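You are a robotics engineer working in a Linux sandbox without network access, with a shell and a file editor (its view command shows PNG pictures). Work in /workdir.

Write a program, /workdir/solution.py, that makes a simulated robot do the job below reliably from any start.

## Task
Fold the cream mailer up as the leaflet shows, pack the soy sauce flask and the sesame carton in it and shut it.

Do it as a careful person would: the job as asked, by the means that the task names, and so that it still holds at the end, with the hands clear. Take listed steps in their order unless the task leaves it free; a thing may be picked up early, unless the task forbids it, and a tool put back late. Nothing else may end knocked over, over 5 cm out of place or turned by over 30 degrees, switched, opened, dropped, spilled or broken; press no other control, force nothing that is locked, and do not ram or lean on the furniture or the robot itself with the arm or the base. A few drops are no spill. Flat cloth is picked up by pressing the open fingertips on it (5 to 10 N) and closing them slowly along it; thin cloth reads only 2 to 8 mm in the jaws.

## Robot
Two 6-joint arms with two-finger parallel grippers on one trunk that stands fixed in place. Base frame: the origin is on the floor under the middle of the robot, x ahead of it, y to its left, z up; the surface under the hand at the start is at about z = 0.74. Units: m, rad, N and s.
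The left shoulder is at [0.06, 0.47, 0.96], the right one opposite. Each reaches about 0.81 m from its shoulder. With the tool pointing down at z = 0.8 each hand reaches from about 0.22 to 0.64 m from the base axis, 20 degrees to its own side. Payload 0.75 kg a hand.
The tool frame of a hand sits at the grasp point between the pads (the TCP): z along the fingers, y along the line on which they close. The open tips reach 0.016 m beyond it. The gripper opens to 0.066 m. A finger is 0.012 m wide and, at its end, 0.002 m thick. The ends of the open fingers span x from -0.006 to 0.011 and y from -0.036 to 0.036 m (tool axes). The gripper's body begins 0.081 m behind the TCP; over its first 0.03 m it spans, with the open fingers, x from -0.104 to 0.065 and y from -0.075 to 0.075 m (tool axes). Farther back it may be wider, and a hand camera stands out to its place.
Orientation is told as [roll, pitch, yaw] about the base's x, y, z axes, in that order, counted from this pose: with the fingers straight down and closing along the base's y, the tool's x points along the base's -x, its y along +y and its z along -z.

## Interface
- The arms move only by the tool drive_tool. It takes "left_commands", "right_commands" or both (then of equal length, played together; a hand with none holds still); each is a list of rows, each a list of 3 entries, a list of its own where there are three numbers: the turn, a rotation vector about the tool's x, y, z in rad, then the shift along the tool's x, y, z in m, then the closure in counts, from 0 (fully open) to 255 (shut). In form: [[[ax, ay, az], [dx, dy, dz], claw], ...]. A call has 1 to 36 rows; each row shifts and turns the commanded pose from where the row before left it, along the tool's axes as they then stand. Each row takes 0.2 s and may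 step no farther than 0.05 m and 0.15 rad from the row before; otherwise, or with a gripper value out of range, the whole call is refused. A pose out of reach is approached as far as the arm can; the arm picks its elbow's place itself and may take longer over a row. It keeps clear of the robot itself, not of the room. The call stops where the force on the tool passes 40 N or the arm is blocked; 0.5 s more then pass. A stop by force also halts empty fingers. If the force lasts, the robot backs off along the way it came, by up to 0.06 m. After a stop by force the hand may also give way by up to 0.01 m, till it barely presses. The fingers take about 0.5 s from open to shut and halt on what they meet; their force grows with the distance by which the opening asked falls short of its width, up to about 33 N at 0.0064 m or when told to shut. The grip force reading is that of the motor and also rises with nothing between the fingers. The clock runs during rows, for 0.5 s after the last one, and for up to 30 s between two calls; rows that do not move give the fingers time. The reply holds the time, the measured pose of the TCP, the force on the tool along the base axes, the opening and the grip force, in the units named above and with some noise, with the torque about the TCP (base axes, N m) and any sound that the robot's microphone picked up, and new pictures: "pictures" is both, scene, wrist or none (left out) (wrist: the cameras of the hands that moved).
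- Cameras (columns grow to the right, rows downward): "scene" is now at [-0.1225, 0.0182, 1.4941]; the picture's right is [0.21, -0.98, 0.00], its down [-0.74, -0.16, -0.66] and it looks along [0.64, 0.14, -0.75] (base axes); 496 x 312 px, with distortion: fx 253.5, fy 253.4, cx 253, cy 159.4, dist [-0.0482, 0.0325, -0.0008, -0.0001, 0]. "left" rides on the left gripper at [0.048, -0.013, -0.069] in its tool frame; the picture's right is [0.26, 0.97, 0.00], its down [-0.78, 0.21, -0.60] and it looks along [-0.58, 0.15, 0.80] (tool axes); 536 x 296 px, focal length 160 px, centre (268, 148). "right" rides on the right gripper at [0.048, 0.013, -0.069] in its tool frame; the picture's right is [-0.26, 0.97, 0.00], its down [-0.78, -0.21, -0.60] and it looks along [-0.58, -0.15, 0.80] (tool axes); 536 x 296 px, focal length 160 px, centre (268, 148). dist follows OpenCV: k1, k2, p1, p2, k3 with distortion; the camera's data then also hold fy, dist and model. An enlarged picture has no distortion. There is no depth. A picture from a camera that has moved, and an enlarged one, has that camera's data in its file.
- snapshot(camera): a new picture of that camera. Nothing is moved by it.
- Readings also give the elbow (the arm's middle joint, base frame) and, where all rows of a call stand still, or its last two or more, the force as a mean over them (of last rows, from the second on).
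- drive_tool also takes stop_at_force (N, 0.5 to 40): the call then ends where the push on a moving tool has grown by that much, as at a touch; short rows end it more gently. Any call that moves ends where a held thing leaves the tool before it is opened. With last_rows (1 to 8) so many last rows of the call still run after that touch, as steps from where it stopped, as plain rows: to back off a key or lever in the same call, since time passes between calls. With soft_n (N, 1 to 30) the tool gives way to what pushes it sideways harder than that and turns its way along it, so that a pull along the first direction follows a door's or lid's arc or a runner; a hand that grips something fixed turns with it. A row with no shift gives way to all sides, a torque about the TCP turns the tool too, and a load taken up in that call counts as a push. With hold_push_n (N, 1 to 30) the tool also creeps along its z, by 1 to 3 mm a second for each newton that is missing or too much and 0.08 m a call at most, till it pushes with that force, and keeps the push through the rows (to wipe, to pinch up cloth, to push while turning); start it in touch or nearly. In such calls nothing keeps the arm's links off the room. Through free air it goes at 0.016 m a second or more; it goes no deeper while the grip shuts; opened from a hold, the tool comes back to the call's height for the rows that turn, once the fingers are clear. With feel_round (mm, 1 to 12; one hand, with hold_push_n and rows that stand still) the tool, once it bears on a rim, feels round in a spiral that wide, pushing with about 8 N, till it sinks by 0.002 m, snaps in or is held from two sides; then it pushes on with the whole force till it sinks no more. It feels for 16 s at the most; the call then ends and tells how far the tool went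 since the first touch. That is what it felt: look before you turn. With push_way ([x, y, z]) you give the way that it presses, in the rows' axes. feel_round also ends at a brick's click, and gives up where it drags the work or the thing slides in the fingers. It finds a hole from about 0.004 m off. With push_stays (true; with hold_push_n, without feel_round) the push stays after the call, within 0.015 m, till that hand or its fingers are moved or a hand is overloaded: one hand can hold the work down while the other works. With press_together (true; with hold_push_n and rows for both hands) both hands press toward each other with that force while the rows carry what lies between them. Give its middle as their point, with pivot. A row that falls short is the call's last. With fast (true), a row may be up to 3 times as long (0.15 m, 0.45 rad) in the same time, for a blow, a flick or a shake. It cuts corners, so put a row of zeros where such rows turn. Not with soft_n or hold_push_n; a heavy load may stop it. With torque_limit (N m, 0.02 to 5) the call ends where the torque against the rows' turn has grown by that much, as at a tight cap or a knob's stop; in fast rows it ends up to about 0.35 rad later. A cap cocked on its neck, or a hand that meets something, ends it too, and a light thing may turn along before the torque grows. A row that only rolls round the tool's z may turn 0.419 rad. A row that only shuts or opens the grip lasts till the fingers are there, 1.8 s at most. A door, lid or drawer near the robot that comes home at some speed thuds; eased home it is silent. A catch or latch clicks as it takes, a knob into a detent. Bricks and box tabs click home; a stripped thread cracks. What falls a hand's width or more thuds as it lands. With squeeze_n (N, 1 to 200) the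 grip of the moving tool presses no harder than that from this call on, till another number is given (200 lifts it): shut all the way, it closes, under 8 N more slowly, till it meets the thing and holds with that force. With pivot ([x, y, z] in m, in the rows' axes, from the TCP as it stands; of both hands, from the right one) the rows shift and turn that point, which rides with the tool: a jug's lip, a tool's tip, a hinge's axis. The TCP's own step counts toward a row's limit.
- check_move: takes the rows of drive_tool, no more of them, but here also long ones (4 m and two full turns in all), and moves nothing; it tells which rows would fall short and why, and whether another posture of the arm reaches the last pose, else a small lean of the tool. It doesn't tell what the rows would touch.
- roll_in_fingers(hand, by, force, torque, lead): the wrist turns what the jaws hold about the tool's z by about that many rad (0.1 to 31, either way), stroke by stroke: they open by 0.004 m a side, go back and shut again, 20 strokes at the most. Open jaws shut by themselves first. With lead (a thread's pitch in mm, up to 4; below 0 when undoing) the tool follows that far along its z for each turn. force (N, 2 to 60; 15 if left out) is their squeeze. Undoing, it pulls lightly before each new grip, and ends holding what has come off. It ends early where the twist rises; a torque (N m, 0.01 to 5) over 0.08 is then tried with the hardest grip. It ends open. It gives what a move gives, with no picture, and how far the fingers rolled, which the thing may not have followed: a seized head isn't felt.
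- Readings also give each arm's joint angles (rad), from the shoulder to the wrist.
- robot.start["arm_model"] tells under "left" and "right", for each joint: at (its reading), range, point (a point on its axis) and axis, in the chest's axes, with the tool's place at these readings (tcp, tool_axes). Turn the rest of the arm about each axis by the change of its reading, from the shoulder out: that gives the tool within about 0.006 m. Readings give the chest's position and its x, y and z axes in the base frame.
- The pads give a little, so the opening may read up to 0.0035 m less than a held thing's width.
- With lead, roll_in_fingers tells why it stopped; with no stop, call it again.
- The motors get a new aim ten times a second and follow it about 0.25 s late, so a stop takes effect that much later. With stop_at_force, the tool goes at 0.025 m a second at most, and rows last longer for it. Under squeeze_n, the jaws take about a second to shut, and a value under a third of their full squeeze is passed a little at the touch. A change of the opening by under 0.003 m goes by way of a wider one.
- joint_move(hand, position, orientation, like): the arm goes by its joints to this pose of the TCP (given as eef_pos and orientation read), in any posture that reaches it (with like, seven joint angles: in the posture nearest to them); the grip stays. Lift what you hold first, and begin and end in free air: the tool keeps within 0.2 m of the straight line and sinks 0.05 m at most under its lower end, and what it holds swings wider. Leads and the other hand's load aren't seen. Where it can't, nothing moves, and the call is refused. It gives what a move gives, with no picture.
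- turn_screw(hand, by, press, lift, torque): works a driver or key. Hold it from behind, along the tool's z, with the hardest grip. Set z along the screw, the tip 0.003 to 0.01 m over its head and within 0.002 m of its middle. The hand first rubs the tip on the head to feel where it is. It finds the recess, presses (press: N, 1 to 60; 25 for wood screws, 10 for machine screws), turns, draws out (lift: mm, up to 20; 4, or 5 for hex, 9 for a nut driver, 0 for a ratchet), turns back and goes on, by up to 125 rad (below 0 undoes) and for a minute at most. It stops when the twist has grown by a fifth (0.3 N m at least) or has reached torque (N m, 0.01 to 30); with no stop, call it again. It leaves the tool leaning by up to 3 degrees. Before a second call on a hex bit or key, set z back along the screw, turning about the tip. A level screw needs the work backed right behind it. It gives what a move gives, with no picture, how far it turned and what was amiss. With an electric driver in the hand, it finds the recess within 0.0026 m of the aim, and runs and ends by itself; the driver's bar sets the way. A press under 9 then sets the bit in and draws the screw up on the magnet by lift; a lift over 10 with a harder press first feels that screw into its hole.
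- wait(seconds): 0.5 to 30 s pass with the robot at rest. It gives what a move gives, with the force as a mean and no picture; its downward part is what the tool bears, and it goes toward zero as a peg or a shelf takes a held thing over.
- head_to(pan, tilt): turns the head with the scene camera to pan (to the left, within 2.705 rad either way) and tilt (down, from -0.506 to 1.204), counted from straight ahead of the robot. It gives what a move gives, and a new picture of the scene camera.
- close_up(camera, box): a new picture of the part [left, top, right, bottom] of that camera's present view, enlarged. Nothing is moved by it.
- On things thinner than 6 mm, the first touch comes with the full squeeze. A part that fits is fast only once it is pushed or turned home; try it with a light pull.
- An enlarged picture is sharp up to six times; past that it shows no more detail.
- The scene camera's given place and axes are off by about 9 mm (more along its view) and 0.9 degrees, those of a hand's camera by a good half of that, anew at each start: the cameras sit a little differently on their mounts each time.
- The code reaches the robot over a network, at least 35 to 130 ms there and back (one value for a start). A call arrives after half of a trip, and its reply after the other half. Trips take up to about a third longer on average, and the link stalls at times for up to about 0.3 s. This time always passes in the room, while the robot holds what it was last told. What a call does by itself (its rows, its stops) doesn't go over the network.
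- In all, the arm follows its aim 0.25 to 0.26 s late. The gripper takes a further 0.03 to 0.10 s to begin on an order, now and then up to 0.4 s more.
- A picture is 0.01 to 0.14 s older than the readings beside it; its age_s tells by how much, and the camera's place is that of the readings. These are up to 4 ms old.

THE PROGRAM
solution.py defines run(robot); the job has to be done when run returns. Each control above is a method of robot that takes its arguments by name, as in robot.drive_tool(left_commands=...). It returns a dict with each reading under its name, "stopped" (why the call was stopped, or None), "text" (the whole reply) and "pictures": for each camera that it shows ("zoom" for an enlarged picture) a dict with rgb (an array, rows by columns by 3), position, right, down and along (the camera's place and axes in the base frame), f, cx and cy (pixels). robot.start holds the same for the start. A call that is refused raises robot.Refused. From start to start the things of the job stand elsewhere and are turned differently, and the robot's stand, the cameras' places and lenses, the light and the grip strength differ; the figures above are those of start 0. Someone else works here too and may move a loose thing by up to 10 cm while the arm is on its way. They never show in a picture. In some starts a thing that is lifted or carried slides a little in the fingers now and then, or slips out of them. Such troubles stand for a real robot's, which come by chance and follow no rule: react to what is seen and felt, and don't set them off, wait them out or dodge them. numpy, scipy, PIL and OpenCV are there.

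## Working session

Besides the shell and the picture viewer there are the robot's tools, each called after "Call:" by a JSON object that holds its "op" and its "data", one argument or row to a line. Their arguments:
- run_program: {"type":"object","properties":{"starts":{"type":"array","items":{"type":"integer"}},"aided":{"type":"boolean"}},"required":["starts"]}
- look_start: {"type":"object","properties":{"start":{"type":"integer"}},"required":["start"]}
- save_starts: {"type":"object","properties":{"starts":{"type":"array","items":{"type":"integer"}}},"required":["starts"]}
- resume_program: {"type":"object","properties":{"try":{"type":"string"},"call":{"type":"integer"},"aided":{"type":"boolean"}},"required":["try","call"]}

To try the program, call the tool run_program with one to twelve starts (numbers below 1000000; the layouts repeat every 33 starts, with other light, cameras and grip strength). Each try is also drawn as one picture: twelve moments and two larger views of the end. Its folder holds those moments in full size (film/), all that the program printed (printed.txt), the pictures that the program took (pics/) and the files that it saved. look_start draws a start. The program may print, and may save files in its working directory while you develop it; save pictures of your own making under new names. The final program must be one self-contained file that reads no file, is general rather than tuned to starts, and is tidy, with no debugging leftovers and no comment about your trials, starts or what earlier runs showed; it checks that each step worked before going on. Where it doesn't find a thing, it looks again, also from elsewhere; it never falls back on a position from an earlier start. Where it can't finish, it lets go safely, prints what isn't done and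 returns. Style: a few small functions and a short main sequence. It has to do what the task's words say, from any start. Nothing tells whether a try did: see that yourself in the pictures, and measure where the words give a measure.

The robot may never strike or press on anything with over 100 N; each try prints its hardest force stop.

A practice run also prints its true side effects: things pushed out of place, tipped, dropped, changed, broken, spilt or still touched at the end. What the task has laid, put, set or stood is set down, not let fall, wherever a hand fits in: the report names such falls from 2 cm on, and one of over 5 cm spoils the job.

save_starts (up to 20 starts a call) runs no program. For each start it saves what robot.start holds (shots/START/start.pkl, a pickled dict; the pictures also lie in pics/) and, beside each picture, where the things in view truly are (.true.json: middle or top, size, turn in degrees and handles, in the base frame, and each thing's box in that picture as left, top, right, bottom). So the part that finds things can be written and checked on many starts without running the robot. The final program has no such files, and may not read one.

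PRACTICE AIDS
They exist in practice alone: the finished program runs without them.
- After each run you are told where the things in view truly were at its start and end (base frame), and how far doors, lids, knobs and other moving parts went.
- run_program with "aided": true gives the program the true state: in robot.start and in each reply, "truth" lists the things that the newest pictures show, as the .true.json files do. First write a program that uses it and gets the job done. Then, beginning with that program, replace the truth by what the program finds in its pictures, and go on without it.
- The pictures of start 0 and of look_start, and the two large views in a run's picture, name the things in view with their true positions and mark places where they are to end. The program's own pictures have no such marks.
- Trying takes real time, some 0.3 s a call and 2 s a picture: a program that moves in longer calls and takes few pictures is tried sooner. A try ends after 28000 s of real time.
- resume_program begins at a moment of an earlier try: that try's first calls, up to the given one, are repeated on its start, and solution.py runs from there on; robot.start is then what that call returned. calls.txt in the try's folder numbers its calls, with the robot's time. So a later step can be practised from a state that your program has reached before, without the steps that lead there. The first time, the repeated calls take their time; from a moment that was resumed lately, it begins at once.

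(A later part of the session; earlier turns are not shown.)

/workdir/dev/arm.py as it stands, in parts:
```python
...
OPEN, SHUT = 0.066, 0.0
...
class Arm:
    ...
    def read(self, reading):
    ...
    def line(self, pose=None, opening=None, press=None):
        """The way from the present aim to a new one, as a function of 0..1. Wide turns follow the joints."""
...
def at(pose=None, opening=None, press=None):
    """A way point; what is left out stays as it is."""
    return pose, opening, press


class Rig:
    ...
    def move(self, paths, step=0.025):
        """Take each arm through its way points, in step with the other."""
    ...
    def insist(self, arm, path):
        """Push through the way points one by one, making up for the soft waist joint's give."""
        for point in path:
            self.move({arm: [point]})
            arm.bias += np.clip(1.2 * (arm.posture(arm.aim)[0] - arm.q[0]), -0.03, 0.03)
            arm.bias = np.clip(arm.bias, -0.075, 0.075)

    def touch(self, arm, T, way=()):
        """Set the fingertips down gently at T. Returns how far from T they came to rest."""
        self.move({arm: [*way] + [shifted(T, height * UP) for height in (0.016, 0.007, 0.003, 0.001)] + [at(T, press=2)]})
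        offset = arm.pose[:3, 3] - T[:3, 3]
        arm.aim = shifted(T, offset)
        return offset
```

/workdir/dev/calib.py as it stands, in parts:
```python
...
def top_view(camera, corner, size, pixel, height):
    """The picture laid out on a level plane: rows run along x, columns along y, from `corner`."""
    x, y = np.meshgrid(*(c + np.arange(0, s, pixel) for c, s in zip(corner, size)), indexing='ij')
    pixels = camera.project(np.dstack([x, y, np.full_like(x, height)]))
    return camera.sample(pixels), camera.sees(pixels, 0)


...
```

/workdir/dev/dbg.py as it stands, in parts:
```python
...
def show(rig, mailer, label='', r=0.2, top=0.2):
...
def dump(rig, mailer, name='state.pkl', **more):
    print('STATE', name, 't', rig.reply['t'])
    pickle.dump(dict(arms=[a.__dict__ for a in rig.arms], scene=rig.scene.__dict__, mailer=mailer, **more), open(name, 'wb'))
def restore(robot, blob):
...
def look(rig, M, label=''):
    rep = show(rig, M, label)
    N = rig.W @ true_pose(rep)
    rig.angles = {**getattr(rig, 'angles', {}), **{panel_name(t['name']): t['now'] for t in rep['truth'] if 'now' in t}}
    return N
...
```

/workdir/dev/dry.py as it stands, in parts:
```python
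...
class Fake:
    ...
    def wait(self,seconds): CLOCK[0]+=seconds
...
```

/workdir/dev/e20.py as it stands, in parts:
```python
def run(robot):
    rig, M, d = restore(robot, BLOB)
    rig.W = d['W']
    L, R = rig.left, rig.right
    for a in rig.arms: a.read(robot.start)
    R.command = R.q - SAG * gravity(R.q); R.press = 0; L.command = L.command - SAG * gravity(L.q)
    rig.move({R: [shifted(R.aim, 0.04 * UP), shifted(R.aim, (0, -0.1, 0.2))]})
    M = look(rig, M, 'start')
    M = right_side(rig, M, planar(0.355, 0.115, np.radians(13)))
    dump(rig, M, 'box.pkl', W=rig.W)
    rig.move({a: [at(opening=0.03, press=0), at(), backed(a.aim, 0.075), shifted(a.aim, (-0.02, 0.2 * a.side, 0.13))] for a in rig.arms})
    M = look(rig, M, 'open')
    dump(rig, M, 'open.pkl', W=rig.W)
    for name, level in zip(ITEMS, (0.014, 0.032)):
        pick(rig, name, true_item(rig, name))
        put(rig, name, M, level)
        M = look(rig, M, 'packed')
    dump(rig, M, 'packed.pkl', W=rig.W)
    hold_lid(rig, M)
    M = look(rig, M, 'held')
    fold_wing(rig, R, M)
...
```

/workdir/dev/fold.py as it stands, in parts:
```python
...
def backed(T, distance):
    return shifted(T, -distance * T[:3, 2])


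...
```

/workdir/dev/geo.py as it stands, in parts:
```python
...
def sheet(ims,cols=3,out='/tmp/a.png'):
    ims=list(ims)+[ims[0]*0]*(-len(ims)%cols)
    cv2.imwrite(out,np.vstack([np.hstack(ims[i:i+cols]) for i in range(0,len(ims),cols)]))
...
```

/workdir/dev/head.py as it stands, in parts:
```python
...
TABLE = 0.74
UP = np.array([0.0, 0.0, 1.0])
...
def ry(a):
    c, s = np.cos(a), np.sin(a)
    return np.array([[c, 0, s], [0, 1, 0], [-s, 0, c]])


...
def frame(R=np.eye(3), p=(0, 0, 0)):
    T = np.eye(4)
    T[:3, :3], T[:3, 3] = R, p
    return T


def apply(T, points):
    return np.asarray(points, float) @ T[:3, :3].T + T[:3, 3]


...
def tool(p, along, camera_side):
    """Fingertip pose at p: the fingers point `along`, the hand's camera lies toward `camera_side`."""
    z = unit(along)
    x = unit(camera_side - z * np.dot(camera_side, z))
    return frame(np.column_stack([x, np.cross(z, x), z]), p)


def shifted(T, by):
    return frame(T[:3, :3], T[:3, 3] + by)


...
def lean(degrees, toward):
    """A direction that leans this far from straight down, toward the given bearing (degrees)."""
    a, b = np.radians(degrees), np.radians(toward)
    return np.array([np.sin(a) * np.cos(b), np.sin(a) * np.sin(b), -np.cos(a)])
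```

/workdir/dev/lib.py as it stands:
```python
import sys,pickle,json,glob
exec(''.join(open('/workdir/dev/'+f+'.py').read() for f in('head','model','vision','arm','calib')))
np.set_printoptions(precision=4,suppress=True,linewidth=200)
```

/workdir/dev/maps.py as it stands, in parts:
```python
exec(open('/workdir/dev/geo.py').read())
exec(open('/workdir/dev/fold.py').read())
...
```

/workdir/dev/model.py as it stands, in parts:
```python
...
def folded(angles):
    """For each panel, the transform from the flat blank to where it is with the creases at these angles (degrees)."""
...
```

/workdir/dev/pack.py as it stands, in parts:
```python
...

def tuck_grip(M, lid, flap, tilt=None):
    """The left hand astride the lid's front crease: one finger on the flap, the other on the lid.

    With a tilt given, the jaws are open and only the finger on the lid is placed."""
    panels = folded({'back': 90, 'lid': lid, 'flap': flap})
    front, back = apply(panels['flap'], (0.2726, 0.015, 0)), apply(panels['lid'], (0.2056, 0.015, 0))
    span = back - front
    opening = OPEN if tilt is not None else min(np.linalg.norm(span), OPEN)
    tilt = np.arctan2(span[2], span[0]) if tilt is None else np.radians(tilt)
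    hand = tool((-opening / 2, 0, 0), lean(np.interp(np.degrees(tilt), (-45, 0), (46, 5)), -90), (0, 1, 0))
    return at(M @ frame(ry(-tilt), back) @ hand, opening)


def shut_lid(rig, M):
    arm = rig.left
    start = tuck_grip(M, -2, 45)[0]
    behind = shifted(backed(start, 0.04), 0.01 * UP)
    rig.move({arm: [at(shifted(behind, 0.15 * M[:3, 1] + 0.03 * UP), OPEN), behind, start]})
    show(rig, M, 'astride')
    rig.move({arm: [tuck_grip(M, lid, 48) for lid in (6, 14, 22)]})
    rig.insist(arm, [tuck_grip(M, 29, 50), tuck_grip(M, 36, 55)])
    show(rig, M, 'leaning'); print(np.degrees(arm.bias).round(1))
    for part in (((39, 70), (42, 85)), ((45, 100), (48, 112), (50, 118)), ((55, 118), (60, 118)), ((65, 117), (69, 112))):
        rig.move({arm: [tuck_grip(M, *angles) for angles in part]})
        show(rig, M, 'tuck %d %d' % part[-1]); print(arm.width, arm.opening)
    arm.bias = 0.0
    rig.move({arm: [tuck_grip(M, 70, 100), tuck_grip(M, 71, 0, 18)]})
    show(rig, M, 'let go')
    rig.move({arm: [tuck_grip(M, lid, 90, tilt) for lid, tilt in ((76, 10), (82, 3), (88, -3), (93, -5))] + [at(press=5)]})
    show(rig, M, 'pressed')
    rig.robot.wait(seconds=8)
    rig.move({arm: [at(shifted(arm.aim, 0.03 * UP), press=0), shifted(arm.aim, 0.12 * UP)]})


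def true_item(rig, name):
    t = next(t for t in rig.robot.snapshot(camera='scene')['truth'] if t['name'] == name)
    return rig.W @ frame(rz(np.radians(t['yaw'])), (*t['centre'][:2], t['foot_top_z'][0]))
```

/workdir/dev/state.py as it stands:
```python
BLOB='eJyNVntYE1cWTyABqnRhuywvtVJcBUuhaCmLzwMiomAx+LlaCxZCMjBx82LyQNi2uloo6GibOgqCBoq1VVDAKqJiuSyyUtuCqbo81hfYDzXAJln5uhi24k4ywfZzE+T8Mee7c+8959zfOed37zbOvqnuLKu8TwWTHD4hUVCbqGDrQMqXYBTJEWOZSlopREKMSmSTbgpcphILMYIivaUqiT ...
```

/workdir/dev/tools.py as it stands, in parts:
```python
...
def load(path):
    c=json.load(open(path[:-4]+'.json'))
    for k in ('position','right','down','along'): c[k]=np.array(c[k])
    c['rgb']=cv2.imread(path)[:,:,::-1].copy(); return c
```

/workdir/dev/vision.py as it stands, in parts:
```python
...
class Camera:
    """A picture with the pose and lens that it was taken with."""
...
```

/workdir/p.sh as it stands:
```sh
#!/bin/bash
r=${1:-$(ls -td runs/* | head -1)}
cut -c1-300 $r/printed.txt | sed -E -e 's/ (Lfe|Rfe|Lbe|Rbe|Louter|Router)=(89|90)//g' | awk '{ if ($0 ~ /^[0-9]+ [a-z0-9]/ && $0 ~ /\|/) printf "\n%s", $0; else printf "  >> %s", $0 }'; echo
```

View /tmp/a.png

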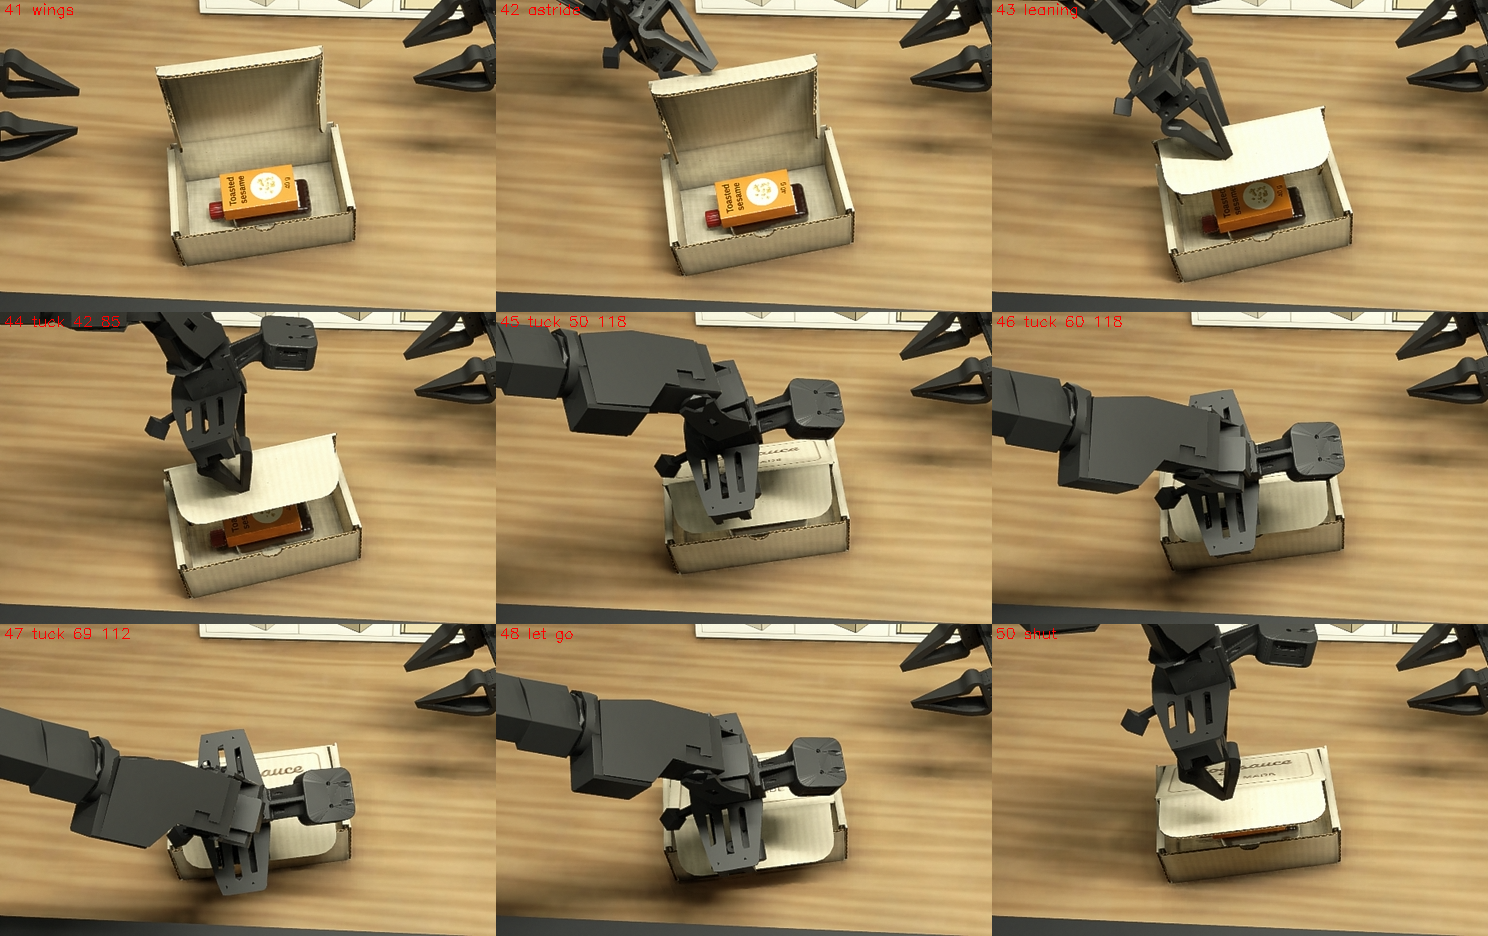

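```bash
cd /workdir
grep -n "t=42[01]\|420\.\|419\." runs/053_start1/calls.txt | cut -c1-120; tail -3 runs/053_start1/calls.txt | cut -c1-150
python3 dev/blob.py runs/053_start1/wings.pkl; cp dev/state.py dev/state_053_wings.py
python3 - <<'EOF'
s=open('dev/pack.py').read()
a=s.index("def tuck_grip"); b=s.index("def true_item")
s=s[:a]+'''def tuck_grip(M, lid, flap, tilt=None):
    """The left hand astride the lid's front crease: one finger on the flap, the other on the lid.

    With a tilt given, the jaws are open and only the finger on the lid is placed."""
    panels = folded({'back': np.interp(lid, (0, 15), (85, 91)), 'lid': lid, 'flap': flap})
    front, back = apply(panels['flap'], (0.2756, 0, 0)), apply(panels['lid'], (0.2076, 0, 0))
    span = back - front
    opening = OPEN if tilt is not None else min(np.linalg.norm(span), OPEN)
    tilt = np.arctan2(span[2], span[0]) if tilt is None else np.radians(tilt)
    hand = tool((-opening / 2, 0, 0), lean(np.interp(np.degrees(tilt), (-45, 0), (46, 5)), -90), (0, 1, 0))
    return at(M @ frame(ry(-tilt), back) @ hand, opening)


def pin_box(rig, M):
    """The right hand presses on the right wall's top."""
    T = M @ tool((-0.033, -0.092, 0.071), lean(62, 90), UP)
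    rig.touch(rig.right, T, [at(shifted(T, -0.04 * M[:3, 1] + 0.04 * UP), 0.03)])
    rig.move({rig.right: [at(press=10), at(press=20)]})
    show(rig, M, 'pinned')


def shut_lid(rig, M):
    arm = rig.left
    start = tuck_grip(M, -4, 45)[0]
    behind = shifted(backed(start, 0.04), 0.01 * UP)
    rig.move({arm: [at(shifted(behind, 0.15 * M[:3, 1] + 0.03 * UP), OPEN), behind, start]})
    show(rig, M, 'astride')
    rig.move({arm: [tuck_grip(M, lid, 50) for lid in (4, 12, 20)]})
    rig.insist(arm, [tuck_grip(M, 28, 52), tuck_grip(M, 35, 56)])
    show(rig, M, 'leaning'); print(np.degrees(arm.bias).round(1))
    for part in (((39, 70), (42, 85)), ((45, 98), (48, 108), (51, 112)), ((56, 112), (60, 112)), ((64, 111), (68, 108))):
        rig.insist(arm, [tuck_grip(M, *angles) for angles in part])
        show(rig, M, 'tuck %d %d' % part[-1]); print(arm.width, round(arm.opening, 4), np.degrees(arm.bias).round(1))
    arm.bias = 0.0
    rig.move({arm: [tuck_grip(M, 70, 98), tuck_grip(M, 71, 0, 18)]})
    show(rig, M, 'let go')
    rig.move({arm: [tuck_grip(M, 76, 0, 10)], rig.right: [at(press=0), shifted(rig.right.aim, -0.05 * M[:3, 1] + 0.03 * UP)]})
    show(rig, M, 'unpinned')
    rig.move({arm: [tuck_grip(M, lid, 90, tilt) for lid, tilt in ((82, 3), (88, -3), (92, -5))] + [at(press=5)]})
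    show(rig, M, 'pressed')
    rig.robot.wait(seconds=8)
    rig.move({arm: [at(shifted(arm.aim, 0.03 * UP), press=0), shifted(arm.aim, 0.12 * UP)]})


'''+s[b:]
open('dev/pack.py','w').write(s)
open('dev/e21.py','w').write('''def run(robot):
    rig, M, d = restore(robot, BLOB)
    rig.W = d['W']
    L, R = rig.left, rig.right
    for a in rig.arms: a.read(robot.start)
    M = look(rig, M, 'start')
    pin_box(rig, M)
    M = look(rig, M, 'pinned')
    shut_lid(rig, M)
    M = look(rig, M, 'shut')
    rig.robot.wait(seconds=10)
    M = look(rig, M, 'shut')
''')
e=open('dev/e20.py').read()
open('dev/e20.py','w').write(e.replace("    shut_lid(rig, M)","    pin_box(rig, M)\n    M = look(rig, M, 'pinned')\n    shut_lid(rig, M)"))
EOF
./build.sh fold.py pack.py dbg.py state_053_wings.py e21.py; python3 dev/dry.py | grep -v '^0' | tail -22
```

```text
243:243 420.4 s drive_tool
244:244 420.5 s close_up
267 453.0 s close_up
268 463.6 s wait
269 463.6 s close_up
  0s start [  8  11 143 -84  67 -29] [29 38 88 84 62 64]
  4s pinned [  8  11 143 -84  67 -29] [44 42 97 97 47 52]
  4s pinned [  8  11 143 -84  67 -29] [44 42 97 97 47 52]
  10s astride [-17  42  87 -75  92  51] [44 42 97 97 47 52]
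  14s leaning [-35  17 107 -45  56  60] [44 42 97 97 47 52]
  16s tuck 42 85 [-50  17 102  -8  54  31] [44 42 97 97 47 52]
  19s tuck 51 112 [-62  17 109  25  45  -1] [44 42 97 97 47 52]
  21s tuck 60 112 [-68  19 112  40  44 -18] [44 42 97 97 47 52]
  22s tuck 68 108 [-71  22 114  49  45 -29] [44 42 97 97 47 52]
  23s let go [-65  19 111  23  42  -4] [44 42 97 97 47 52]
  25s unpinned [-61  20 109  11  42   8] [ 39  35 104  92  51  52]
  27s pressed [-53  22 110 -13  41  32] [ 39  35 104  92  51  52]
  36s shut [-53  10 101 -10  61  27] [ 39  35 104  92  51  52]
  46s shut [-53  10 101 -10  61  27] [ 39  35 104  92  51  52]
time 46.4
```

Call:
{"op": "resume_program", "data": {
  "try": "053_start1",
  "call": 244,
  "aided": true
}}

```text
start 1: the program ran to its end; ended at 470 s after 36 calls; force stops 1, the hardest at 40 N; side effects: none; picture: runs/054_start1/film.png
truly, at the start (base frame, m): cream mailer middle [0.362, 0.128, 0.741], turned -91.0 degrees; soy sauce flask middle [0.405, -0.341, 0.759], turned 124.0 degrees; cream mailer inside top [0.366, 0.128, 0.743], turned -91.0 degrees; sesame carton middle [0.357, -0.268, 0.758], turned 117.0 degrees; cream mailer front wall middle [0.269, 0.129, 0.741], turned to 0.0 degrees (shut 90.0, open 0.0); cream mailer right outer wall middle [0.36, -0.004, 0.741], turned to -0.0 degrees (shut 90.0, open 0.0); cream mailer back wall middle [0.454, 0.127, 0.741], turned to -0.0 degrees (shut 90.0, open 0.0); cream mailer right front ear middle [0.269, 0.008, 0.741], turned to -0.0 degrees (shut 90.0, open 0.0); cream mailer right wall top middle [0.36, -0.041, 0.741], turned to 0.0 degrees (shut 90.0, open 0.0); cream mailer right back ear middle [0.452, 0.006, 0.741], turned to 0.0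 degrees (shut 90.0, open 0.0); cream mailer left outer wall middle [0.363, 0.26, 0.741], turned to -0.0 degrees (shut 90.0, open 0.0); cream mailer left front ear middle [0.272, 0.25, 0.741], turned to -0.0 degrees (shut 90.0, open 0.0); yellow board middle [0.384, -0.304, 0.744], turned 121.0 degrees; cream mailer left back ear middle [0.454, 0.249, 0.741], turned to 0.0 degrees (shut 90.0, open 0.0); cream mailer right inner wall middle [0.36, -0.077, 0.741], turned to 0.0 degrees (shut 90.0, open 0.0); cream mailer left wall top middle [0.363, 0.297, 0.741], turned to 0.0 degrees (shut 90.0, open 0.0)
truly, at the end (base frame, m): cream mailer middle [0.316, 0.111, 0.741], turned -54.0 degrees; cream mailer right wall top middle [0.372, 0.034, 0.809], turned to 84.2 degrees (shut 90.0, open 0.0); cream mailer right front ear middle [0.343, 0.013, 0.776], turned to 89.5 degrees (shut 90.0, open 0.0); cream mailer right outer wall middle [0.374, 0.031, 0.775], turned to 89.6 degrees (shut 90.0, open 0.0); cream mailer right lid wing middle [0.363, 0.045, 0.786], turned to 103.1 degrees (shut 90.0, open 0.0); cream mailer right inner wall middle [0.369, 0.037, 0.776], turned to 95.2 degrees (shut 90.0, open 0.0); cream mailer right back ear middle [0.397, 0.053, 0.773], turned to 89.5 degrees (shut 90.0, open 0.0); cream mailer lid middle [0.316, 0.111, 0.811], turned to 86.7 degrees (shut 90.0, open 0.0); cream mailer tuck flap middle [0.27, 0.078, 0.783], turned to 92.0 degrees (shut 90.0, open 0.0); cream mailer front wall middle [0.265, 0.075, 0.775], turned to 84.5 degrees (shut 90.0, open 0.0); cream mailer left lid wing middle [0.252, 0.2, 0.822], turned to -27.3 degrees (shut 90.0, open 0.0); cream mailer left wall top middle [0.26, 0.188, 0.808], turned to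 92.2 degrees (shut 90.0, open 0.0); cream mailer left front ear middle [0.231, 0.167, 0.776], turned to 89.5 degrees (shut 90.0, open 0.0); cream mailer back wall middle [0.363, 0.146, 0.775], turned to 91.1 degrees (shut 90.0, open 0.0); cream mailer left inner wall middle [0.262, 0.185, 0.775], turned to 87.2 degrees (shut 90.0, open 0.0); cream mailer left outer wall middle [0.258, 0.191, 0.775], turned to 89.5 degrees (shut 90.0, open 0.0)
truly, parts that move: cream mailer front wall turns from 90 (shut) to 0 (open) degrees: 0 at the start, 0 to 87 on the way, 84.5 at the end; cream mailer right outer wall turns from 90 (shut) to 0 (open) degrees: -0 at the start, -0.6 to 90.4 on the way, 89.6 at the end; cream mailer back wall turns from 90 (shut) to 0 (open) degrees: -0 at the start, -0 to 91.2 on the way, 91.1 at the end; cream mailer right front ear turns from 90 (shut) to 0 (open) degrees: -0 at the start, -6.8 to 148.5 on the way, 89.5 at the end; cream mailer right wall top turns from 90 (shut) to 0 (open) degrees: 0 at the start, 0 to 98.6 on the way, 84.2 at the end; cream mailer right back ear turns from 90 (shut) to 0 (open) degrees: 0 at the start, -10.5 to 144.5 on the way, 89.5 at the end; cream mailer left outer wall turns from 90 (shut) to 0 (open) degrees: -0 at the start, -0 to 90.4 on the way, 89.5 at the end; cream mailer left front ear turns from 90 (shut) to 0 (open) degrees: -0 at the start, -0 to 90 on the way, 89.5 at the end
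: 1, the hardest at 40 N
3 astride |  @322,111,741 34/0 Rtop=84 Rfe=90 tuck flap=64 Router=90 Rinner=95 Rbe=90 Rwing=104 Lwing=12 front=84 back=86 Ltop=82 | L [ 75   5 178] R [-31 -94  69] stops so far: 1, the hardest at 40 N
4 leaning |  @315,110,741 38/0 tuck flap=65 Rtop=84 Rfe=90 Rwing=103 Router=90 lid=36 Rinner=95 Rbe=90 Lwing=8 front=84 Ltop=87 back=91 | L [-19   1 149] R [-30 -93  68] stops so far: 1, the hardest at 40 N
-1.5
5 tuck 42 85 |  @313,110,741 39/0 tuck flap=94 Rtop=84 Rwing=103 Rfe=90 lid=40 Router=90 Rinner=95 Rbe=90 front=84 Ltop=88 back=91 | L [-26   1 131] R [-30 -93  68] stops so far: 1, the hardest at 40 N
0.0514 0.0522 -1.0
STOP stopped in row 1 (left hand): the held thing left the tool; the commanded pose is now the measured one
6 tuck 51 112 |  @315,111,741 38/0 tuck flap=111 Rtop=84 Rwing=103 Rfe=90 lid=50 Router=90 Rinner=95 Rbe=90 front=84 Ltop=92 back=91 | L [-30  -1 114] R [-30 -93  68] stops so far: 1, the hardest at 40 N
0.0408 0.0405 0.6
7 tuck 60 112 |  @315,111,741 38/0 tuck flap=115 Rtop=84 Rwing=103 Rfe=90 lid=58 Router=90 Rinner=95 Rbe=90 front=84 Ltop=92 Lwing=-6 back=91 | L [-33  -1 101] R [-29 -93  68] stops so far: 1, the hardest at 40 N
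0.0408 0.0405 1.0
8 tuck 68 108 |  @320,113,741 35/0 tuck flap=110 Rtop=84 Rwing=103 Rfe=90 lid=67 Router=90 Rinner=95 front=84 Rbe=90 Ltop=92 Lfe=90 back=91 | L [-35  -2  88] R [-29 -93  68] stops so far: 1, the hardest at 40 N
0.0427 0.0424 0.9
9 let go |  @320,113,741 35/0 tuck flap=100 Rtop=84 Rwing=103 Rfe=90 lid=68 Router=90 Rinner=95 front=84 Rbe=90 Ltop=92 Lfe=90 Linner=87 | L [-43  -1  87] R [-29 -92  68] stops so far: 1, the hardest at 40 N
10 unpinned |  @319,113,741 35/0 tuck flap=99 lid=74 front=84 Rtop=84 Rwing=103 Rfe=90 Router=90 Rinner=95 Ltop=92 Lfe=90 Rbe=90 Linner=87 | L [-48  -1  84] R [ -34 -141   96] stops so far: 1, the hardest at 40 N
11 pressed |  @316,110,741 36/0 tuck flap=90 lid=89 front=84 Rtop=84 Rfe=90 Router=90 Rinner=95 Rwing=103 Ltop=92 Lfe=90 Rbe=90 Linner=87 | L [-54  -1  75] R [ -35 -141   96] stops so far: 1, the hardest at 40 N
12 shut |  @316,111,741 36/0 Rtop=84 Rfe=90 Router=90 Rinner=95 Rwing=103 Rbe=90 lid=87 tuck flap=92 front=84 Lwing=-27 Ltop=92 Lfe=90 | L [-55  -1 188] R [ -35 -141   98] stops so far: 1, the hardest at 40 N
13 shut |  @316,111,741 36/0 Rtop=84 Rfe=90 Router=90 Rwing=103 Rinner=95 Rbe=90 lid=87 tuck flap=92 front=84 Lwing=-27 Ltop=92 Lfe=90 | L [-50  -4 188] R [ -34 -144   98] stops so far: 1, the hardest at 40 N
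```

```bash
cd /workdir; ./p.sh | sed -E 's/ (Linner|Rinner)=[0-9]+//g'
```

```text
0 start |  @322,111,741 34/0 Lwing=12 Rwing=104 Rtop=84 Ltop=82 tuck flap=64 | L [ 49 180 157] R [  48 -179  157]
1 pinned |  @322,111,741 34/0 Rtop=84 Rwing=104 Lwing=12 front=84 back=86 tuck flap=64 | L [139 150 157] R [-31 -94  69] stops so far: 1, the hardest at 40 N
2 pinned |  @322,111,741 34/0 Rtop=84 Rwing=104 Lwing=12 front=84 back=86 tuck flap=64 | L [139 150 157] R [-31 -94  69] stops so far: 1, the hardest at 40 N
3 astride |  @322,111,741 34/0 Rtop=84 tuck flap=64 Rwing=104 Lwing=12 front=84 back=86 Ltop=82 | L [ 75   5 178] R [-31 -94  69] stops so far: 1, the hardest at 40 N
4 leaning |  @315,110,741 38/0 tuck flap=65 Rtop=84 Rwing=103 lid=36 Lwing=8 front=84 Ltop=87 back=91 | L [-19   1 149] R [-30 -93  68] stops so far: 1, the hardest at 40 N  >> -1.5
5 tuck 42 85 |  @313,110,741 39/0 tuck flap=94 Rtop=84 Rwing=103 lid=40 front=84 Ltop=88 back=91 | L [-26   1 131] R [-30 -93  68] stops so far: 1, the hardest at 40 N  >> 0.0514 0.0522 -1.0  >> STOP stopped in row 1 (left hand): the held thing left the tool; the commanded pose is now the measured one
6 tuck 51 112 |  @315,111,741 38/0 tuck flap=111 Rtop=84 Rwing=103 lid=50 front=84 Ltop=92 back=91 | L [-30  -1 114] R [-30 -93  68] stops so far: 1, the hardest at 40 N  >> 0.0408 0.0405 0.6
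7 tuck 60 112 |  @315,111,741 38/0 tuck flap=115 Rtop=84 Rwing=103 lid=58 front=84 Ltop=92 Lwing=-6 back=91 | L [-33  -1 101] R [-29 -93  68] stops so far: 1, the hardest at 40 N  >> 0.0408 0.0405 1.0
8 tuck 68 108 |  @320,113,741 35/0 tuck flap=110 Rtop=84 Rwing=103 lid=67 front=84 Ltop=92 back=91 | L [-35  -2  88] R [-29 -93  68] stops so far: 1, the hardest at 40 N  >> 0.0427 0.0424 0.9
9 let go |  @320,113,741 35/0 tuck flap=100 Rtop=84 Rwing=103 lid=68 front=84 Ltop=92 | L [-43  -1  87] R [-29 -92  68] stops so far: 1, the hardest at 40 N
10 unpinned |  @319,113,741 35/0 tuck flap=99 lid=74 front=84 Rtop=84 Rwing=103 Ltop=92 | L [-48  -1  84] R [ -34 -141   96] stops so far: 1, the hardest at 40 N
11 pressed |  @316,110,741 36/0 tuck flap=90 lid=89 front=84 Rtop=84 Rwing=103 Ltop=92 | L [-54  -1  75] R [ -35 -141   96] stops so far: 1, the hardest at 40 N
12 shut |  @316,111,741 36/0 Rtop=84 Rwing=103 lid=87 tuck flap=92 front=84 Lwing=-27 Ltop=92 | L [-55  -1 188] R [ -35 -141   98] stops so far: 1, the hardest at 40 N
13 shut |  @316,111,741 36/0 Rtop=84 Rwing=103 lid=87 tuck flap=92 front=84 Lwing=-27 Ltop=92 | L [-50  -4 188] R [ -34 -144   98] stops so far: 1, the hardest at 40 N
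```

```bash
cd /workdir
cat > /tmp/l.py <<'EOF'
exec(open('/workdir/dev/geo.py').read())
import json
ims=[]
for n in range(20):
    st=pickle.load(open(f'/workdir/shots/{n}/start.pkl','rb'))
    cam=Camera(st['pictures']['scene'])
    view,seen=top_view(cam,(0.1,-0.55),(0.85,1.15),0.0035,TABLE)
    img=np.ascontiguousarray(np.uint8(view[::-1,::-1,::-1]))
    cv2.putText(img,str(n),(3,14),0,0.5,(0,0,255),1)
    for x in (0.2,0.3,0.4,0.5,0.6,0.7):
        r=int(img.shape[0]-(x-0.1)/0.0035); cv2.line(img,(0,r),(6,r),(0,0,255),1)
    ims.append(img)
sheet(ims,5)
EOF
python3 /tmp/l.py; ls shots/0 shots/0/pics; python3 -c "
import json,glob
for t in json.load(open(glob.glob('/workdir/shots/9/pics/*scene*.true.json')[0])):
    if 'mailer ' not in t['name']: print(t)
"
```

```text
shots/0:
pics
start.pkl

shots/0/pics:
000_left.json
000_left.png
000_left.true.json
000_right.json
000_right.png
000_right.true.json
000_scene.json
000_scene.png
000_scene.true.jsonTraceback (most recent call last):
  File "<string>", line 4, in <module>
    if 'mailer ' not in t['name']: print(t)
                        ~^^^^^^^^
TypeError: string indices must be integers, not 'str'
```

View /tmp/a.png

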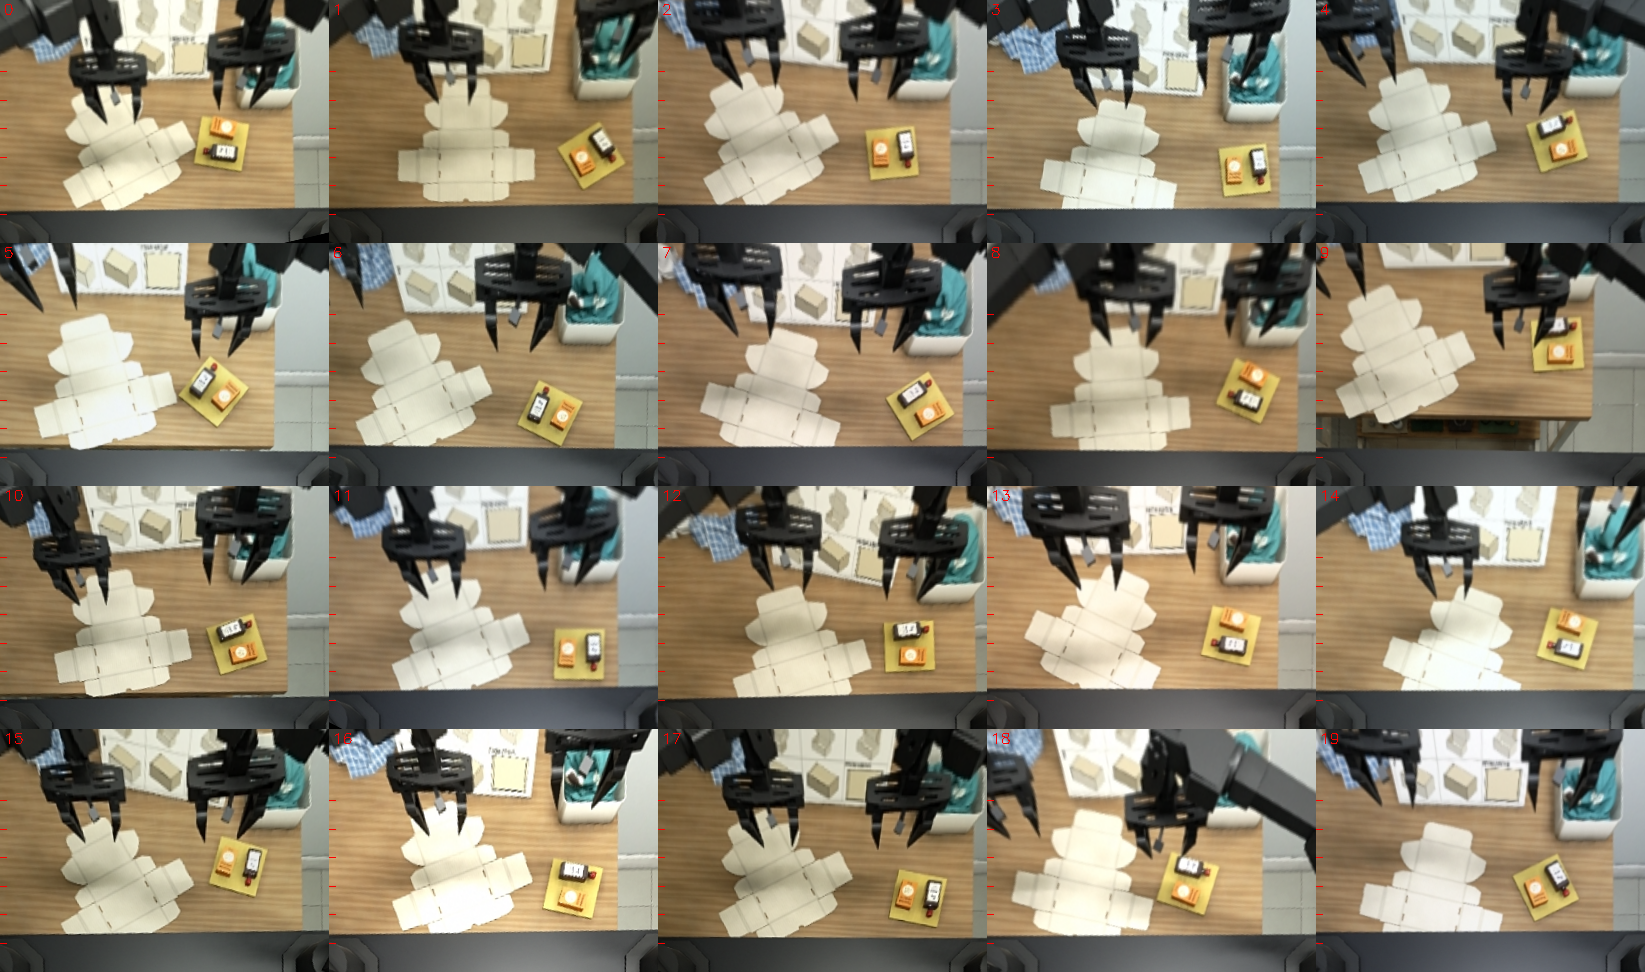

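```bash
cd /workdir && cat dev/lib.py dev/maps.py; python3 - <<'EOF'
import json,glob,pickle,numpy as np
L={}
for n in range(20):
    d=json.load(open(f'/workdir/shots/{n}/pics/000_scene.true.json'))
    if n==0: print(d.keys() if isinstance(d,dict) else type(d)); 
    th=d['things'] if isinstance(d,dict) and 'things' in d else d
    if n==0:
        for t in th:
            if 'mailer ' not in t['name']: print(t)
    L[n]={t['name']:t for t in th}
    print(n,[(k[:8],np.round(v['centre'][:2],2).tolist(),round(v['yaw'])) for k,v in L[n].items() if 'mailer ' not in k])
pickle.dump(L,open('/workdir/dev/layouts.pkl','wb'))
EOF
```

```text
import sys,pickle,json,glob
exec(''.join(open('/workdir/dev/'+f+'.py').read() for f in('head','model','vision','arm','calib')))
np.set_printoptions(precision=4,suppress=True,linewidth=200)
exec(open('/workdir/dev/geo.py').read())
exec(open('/workdir/dev/fold.py').read())
SH={'left':np.array([0.06,0.47,0.96]),'right':np.array([0.06,-0.47,0.96])}
def ease(side,T):
    "margin in deg-like units"
    sh=SH[side]; qs=inverse(sh,T)
    if not qs: return -9,'r'
    q=qs[0]; span=np.linalg.norm(T[:3,3]-T[:3,2]*WRIST_TO_TIP-sh)
    lim=np.degrees(np.minimum(q-LOW,HIGH-q))
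    c=[(np.degrees(q[4])-10,'s'),((0.596-span)*1000,'r')]+[(l,str(i)) for i,l in enumerate(lim)]
    return min(c)
def table(needs,xs=np.arange(0.32,0.47,0.03),ys=np.arange(0.10,0.29,0.03),hs=(-30,-20,-10,0,10,20,30)):
    print('      '+' | '.join(('h=%d'%h).center(5*len(ys)-1) for h in hs)); print('      '+' | '.join(' '.join('%4.2f'%y for y in ys) for h in hs))
    for x in xs[::-1]:
        row=[]
        for h in hs:
            r=[]
            for y in ys:
                M=planar(x,y,np.radians(h)); e=min((*ease(s,M@T),s[0].upper()) for s,T in needs)
                r.append('%2d%s%s'%(e[0],e[2],e[1]) if e[0]>0 else '  %s%s'%(e[2].lower(),e[1]))
            row.append(' '.join(r))
        print('%.2f  '%x+' | '.join(row))
I=np.eye(4)
def rollkeys(s): return [(s,roll_grip(s,*a)[0]) for a in ((34,14),(66,22),(91,50),(91,95),(89,125),(89,145))]+[(s,wall_grip(I,s,0.04,0.02)[0]),(s,wall_grip(I,s,0.01,0.02)[0])]
def earkeys(s,B=I): return [(s,B@ear_push(s,e,80,a)) for e in('back','front') for a in(-28,20,70,110,155)]
dict_keys(['time_s', 'things'])
{'name': 'cream mailer', 'centre': [0.381, 0.134, 0.741], 'size': [0.196, 0.118, 0.003], 'yaw': -63.0, 'tilt': 0, 'foot_top_z': [0.74, 0.743], 'box': [218, 173, 279, 211]}
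{'name': 'soy sauce flask', 'centre': [0.408, -0.181, 0.759], 'size': [0.05, 0.119, 0.022], 'yaw': -7.0, 'tilt': 0, 'foot_top_z': [0.748, 0.77], 'box': [321, 188, 357, 209]}
{'name': 'sesame carton', 'centre': [0.494, -0.194, 0.758], 'size': [0.052, 0.085, 0.02], 'yaw': -14.0, 'tilt': 0, 'foot_top_z': [0.748, 0.768], 'box': [327, 168, 354, 189]}
{'name': 'yellow board', 'centre': [0.449, -0.191, 0.744], 'size': [0.17, 0.17, 0.008], 'yaw': -10.0, 'tilt': 0, 'foot_top_z': [0.74, 0.748], 'box': [312, 167, 366, 218]}
0 [('cream ma', [0.38, 0.13], -63), ('soy sauc', [0.41, -0.18], -7), ('sesame c', [0.49, -0.19], -14), ('yellow b', [0.45, -0.19], -10)]
1 [('cream ma', [0.36, 0.13], -91), ('soy sauc', [0.4, -0.34], 124), ('sesame c', [0.36, -0.27], 117), ('yellow b', [0.38, -0.3], 121)]
2 [('cream ma', [0.37, 0.18], -62), ('soy sauc', [0.4, -0.28], 99), ('sesame c', [0.38, -0.2], 92), ('yellow b', [0.39, -0.24], 96)]
3 [('cream ma', [0.3, 0.16], -101), ('soy sauc', [0.36, -0.36], 99), ('sesame c', [0.35, -0.28], 92)]
4 [('cream ma', [0.37, 0.22], -72), ('soy sauc', [0.47, -0.22], -159), ('sesame c', [0.39, -0.25], -166), ('yellow b', [0.43, -0.23], -162)]
5 [('cream ma', [0.37, 0.22], -75), ('soy sauc', [0.45, -0.11], -126), ('sesame c', [0.4, -0.18], -133), ('yellow b', [0.42, -0.14], -129)]
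6 [('cream ma', [0.35, 0.27], -65), ('soy sauc', [0.36, -0.13], -113), ('sesame c', [0.32, -0.21], -120), ('yellow b', [0.34, -0.17], -116)]
7 [('cream ma', [0.32, 0.21], -107), ('soy sauc', [0.39, -0.28], -145), ('sesame c', [0.32, -0.33], -152)]
8 [('cream ma', [0.33, 0.12], -85), ('soy sauc', [0.38, -0.3], -20), ('sesame c', [0.46, -0.33], -27), ('yellow b', [0.42, -0.32], -23)]
9 [('cream ma', [0.47, 0.29], -64), ('soy sauc', [0.62, -0.22], -172), ('sesame c', [0.53, -0.23], -179), ('yellow b', [0.58, -0.22], -175)]
10 [('cream ma', [0.37, 0.18], -80), ('soy sauc', [0.44, -0.21], -160), ('sesame c', [0.36, -0.24], -167)]
11 [('cream ma', [0.34, 0.14], -69), ('soy sauc', [0.33, -0.31], 91), ('sesame c', [0.33, -0.22], 84), ('yellow b', [0.33, -0.26], 88)]
12 [('cream ma', [0.3, 0.1], -75), ('soy sauc', [0.42, -0.27], -176), ('sesame c', [0.34, -0.27], 177), ('yellow b', [0.38, -0.27], -179)]
13 [('cream ma', [0.35, 0.24], -115), ('soy sauc', [0.36, -0.22], -10), ('sesame c', [0.45, -0.24], -17), ('yellow b', [0.4, -0.24], -13)]
14 [('cream ma', [0.27, 0.13], -110), ('soy sauc', [0.35, -0.26], -13), ('sesame c', [0.44, -0.28], -20)]
15 [('cream ma', [0.32, 0.12], -62), ('soy sauc', [0.43, -0.31], 77), ('sesame c', [0.45, -0.22], 70)]
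16 [('cream ma', [0.36, 0.13], -71), ('soy sauc', [0.4, -0.26], 170), ('sesame c', [0.32, -0.24], 163)]
17 [('cream ma', [0.36, 0.16], -63), ('soy sauc', [0.34, -0.35], 82), ('sesame c', [0.36, -0.26], 75), ('yellow b', [0.35, -0.3], 79)]
18 [('cream ma', [0.34, 0.27], -102), ('soy sauc', [0.43, -0.11], 165), ('sesame c', [0.35, -0.08], 158), ('yellow b', [0.39, -0.09], 162)]
19 [('cream ma', [0.28, 0.18], -103), ('soy sauc', [0.38, -0.25], 119), ('sesame c', [0.34, -0.18], 112), ('yellow b', [0.37, -0.21], 116)]
```

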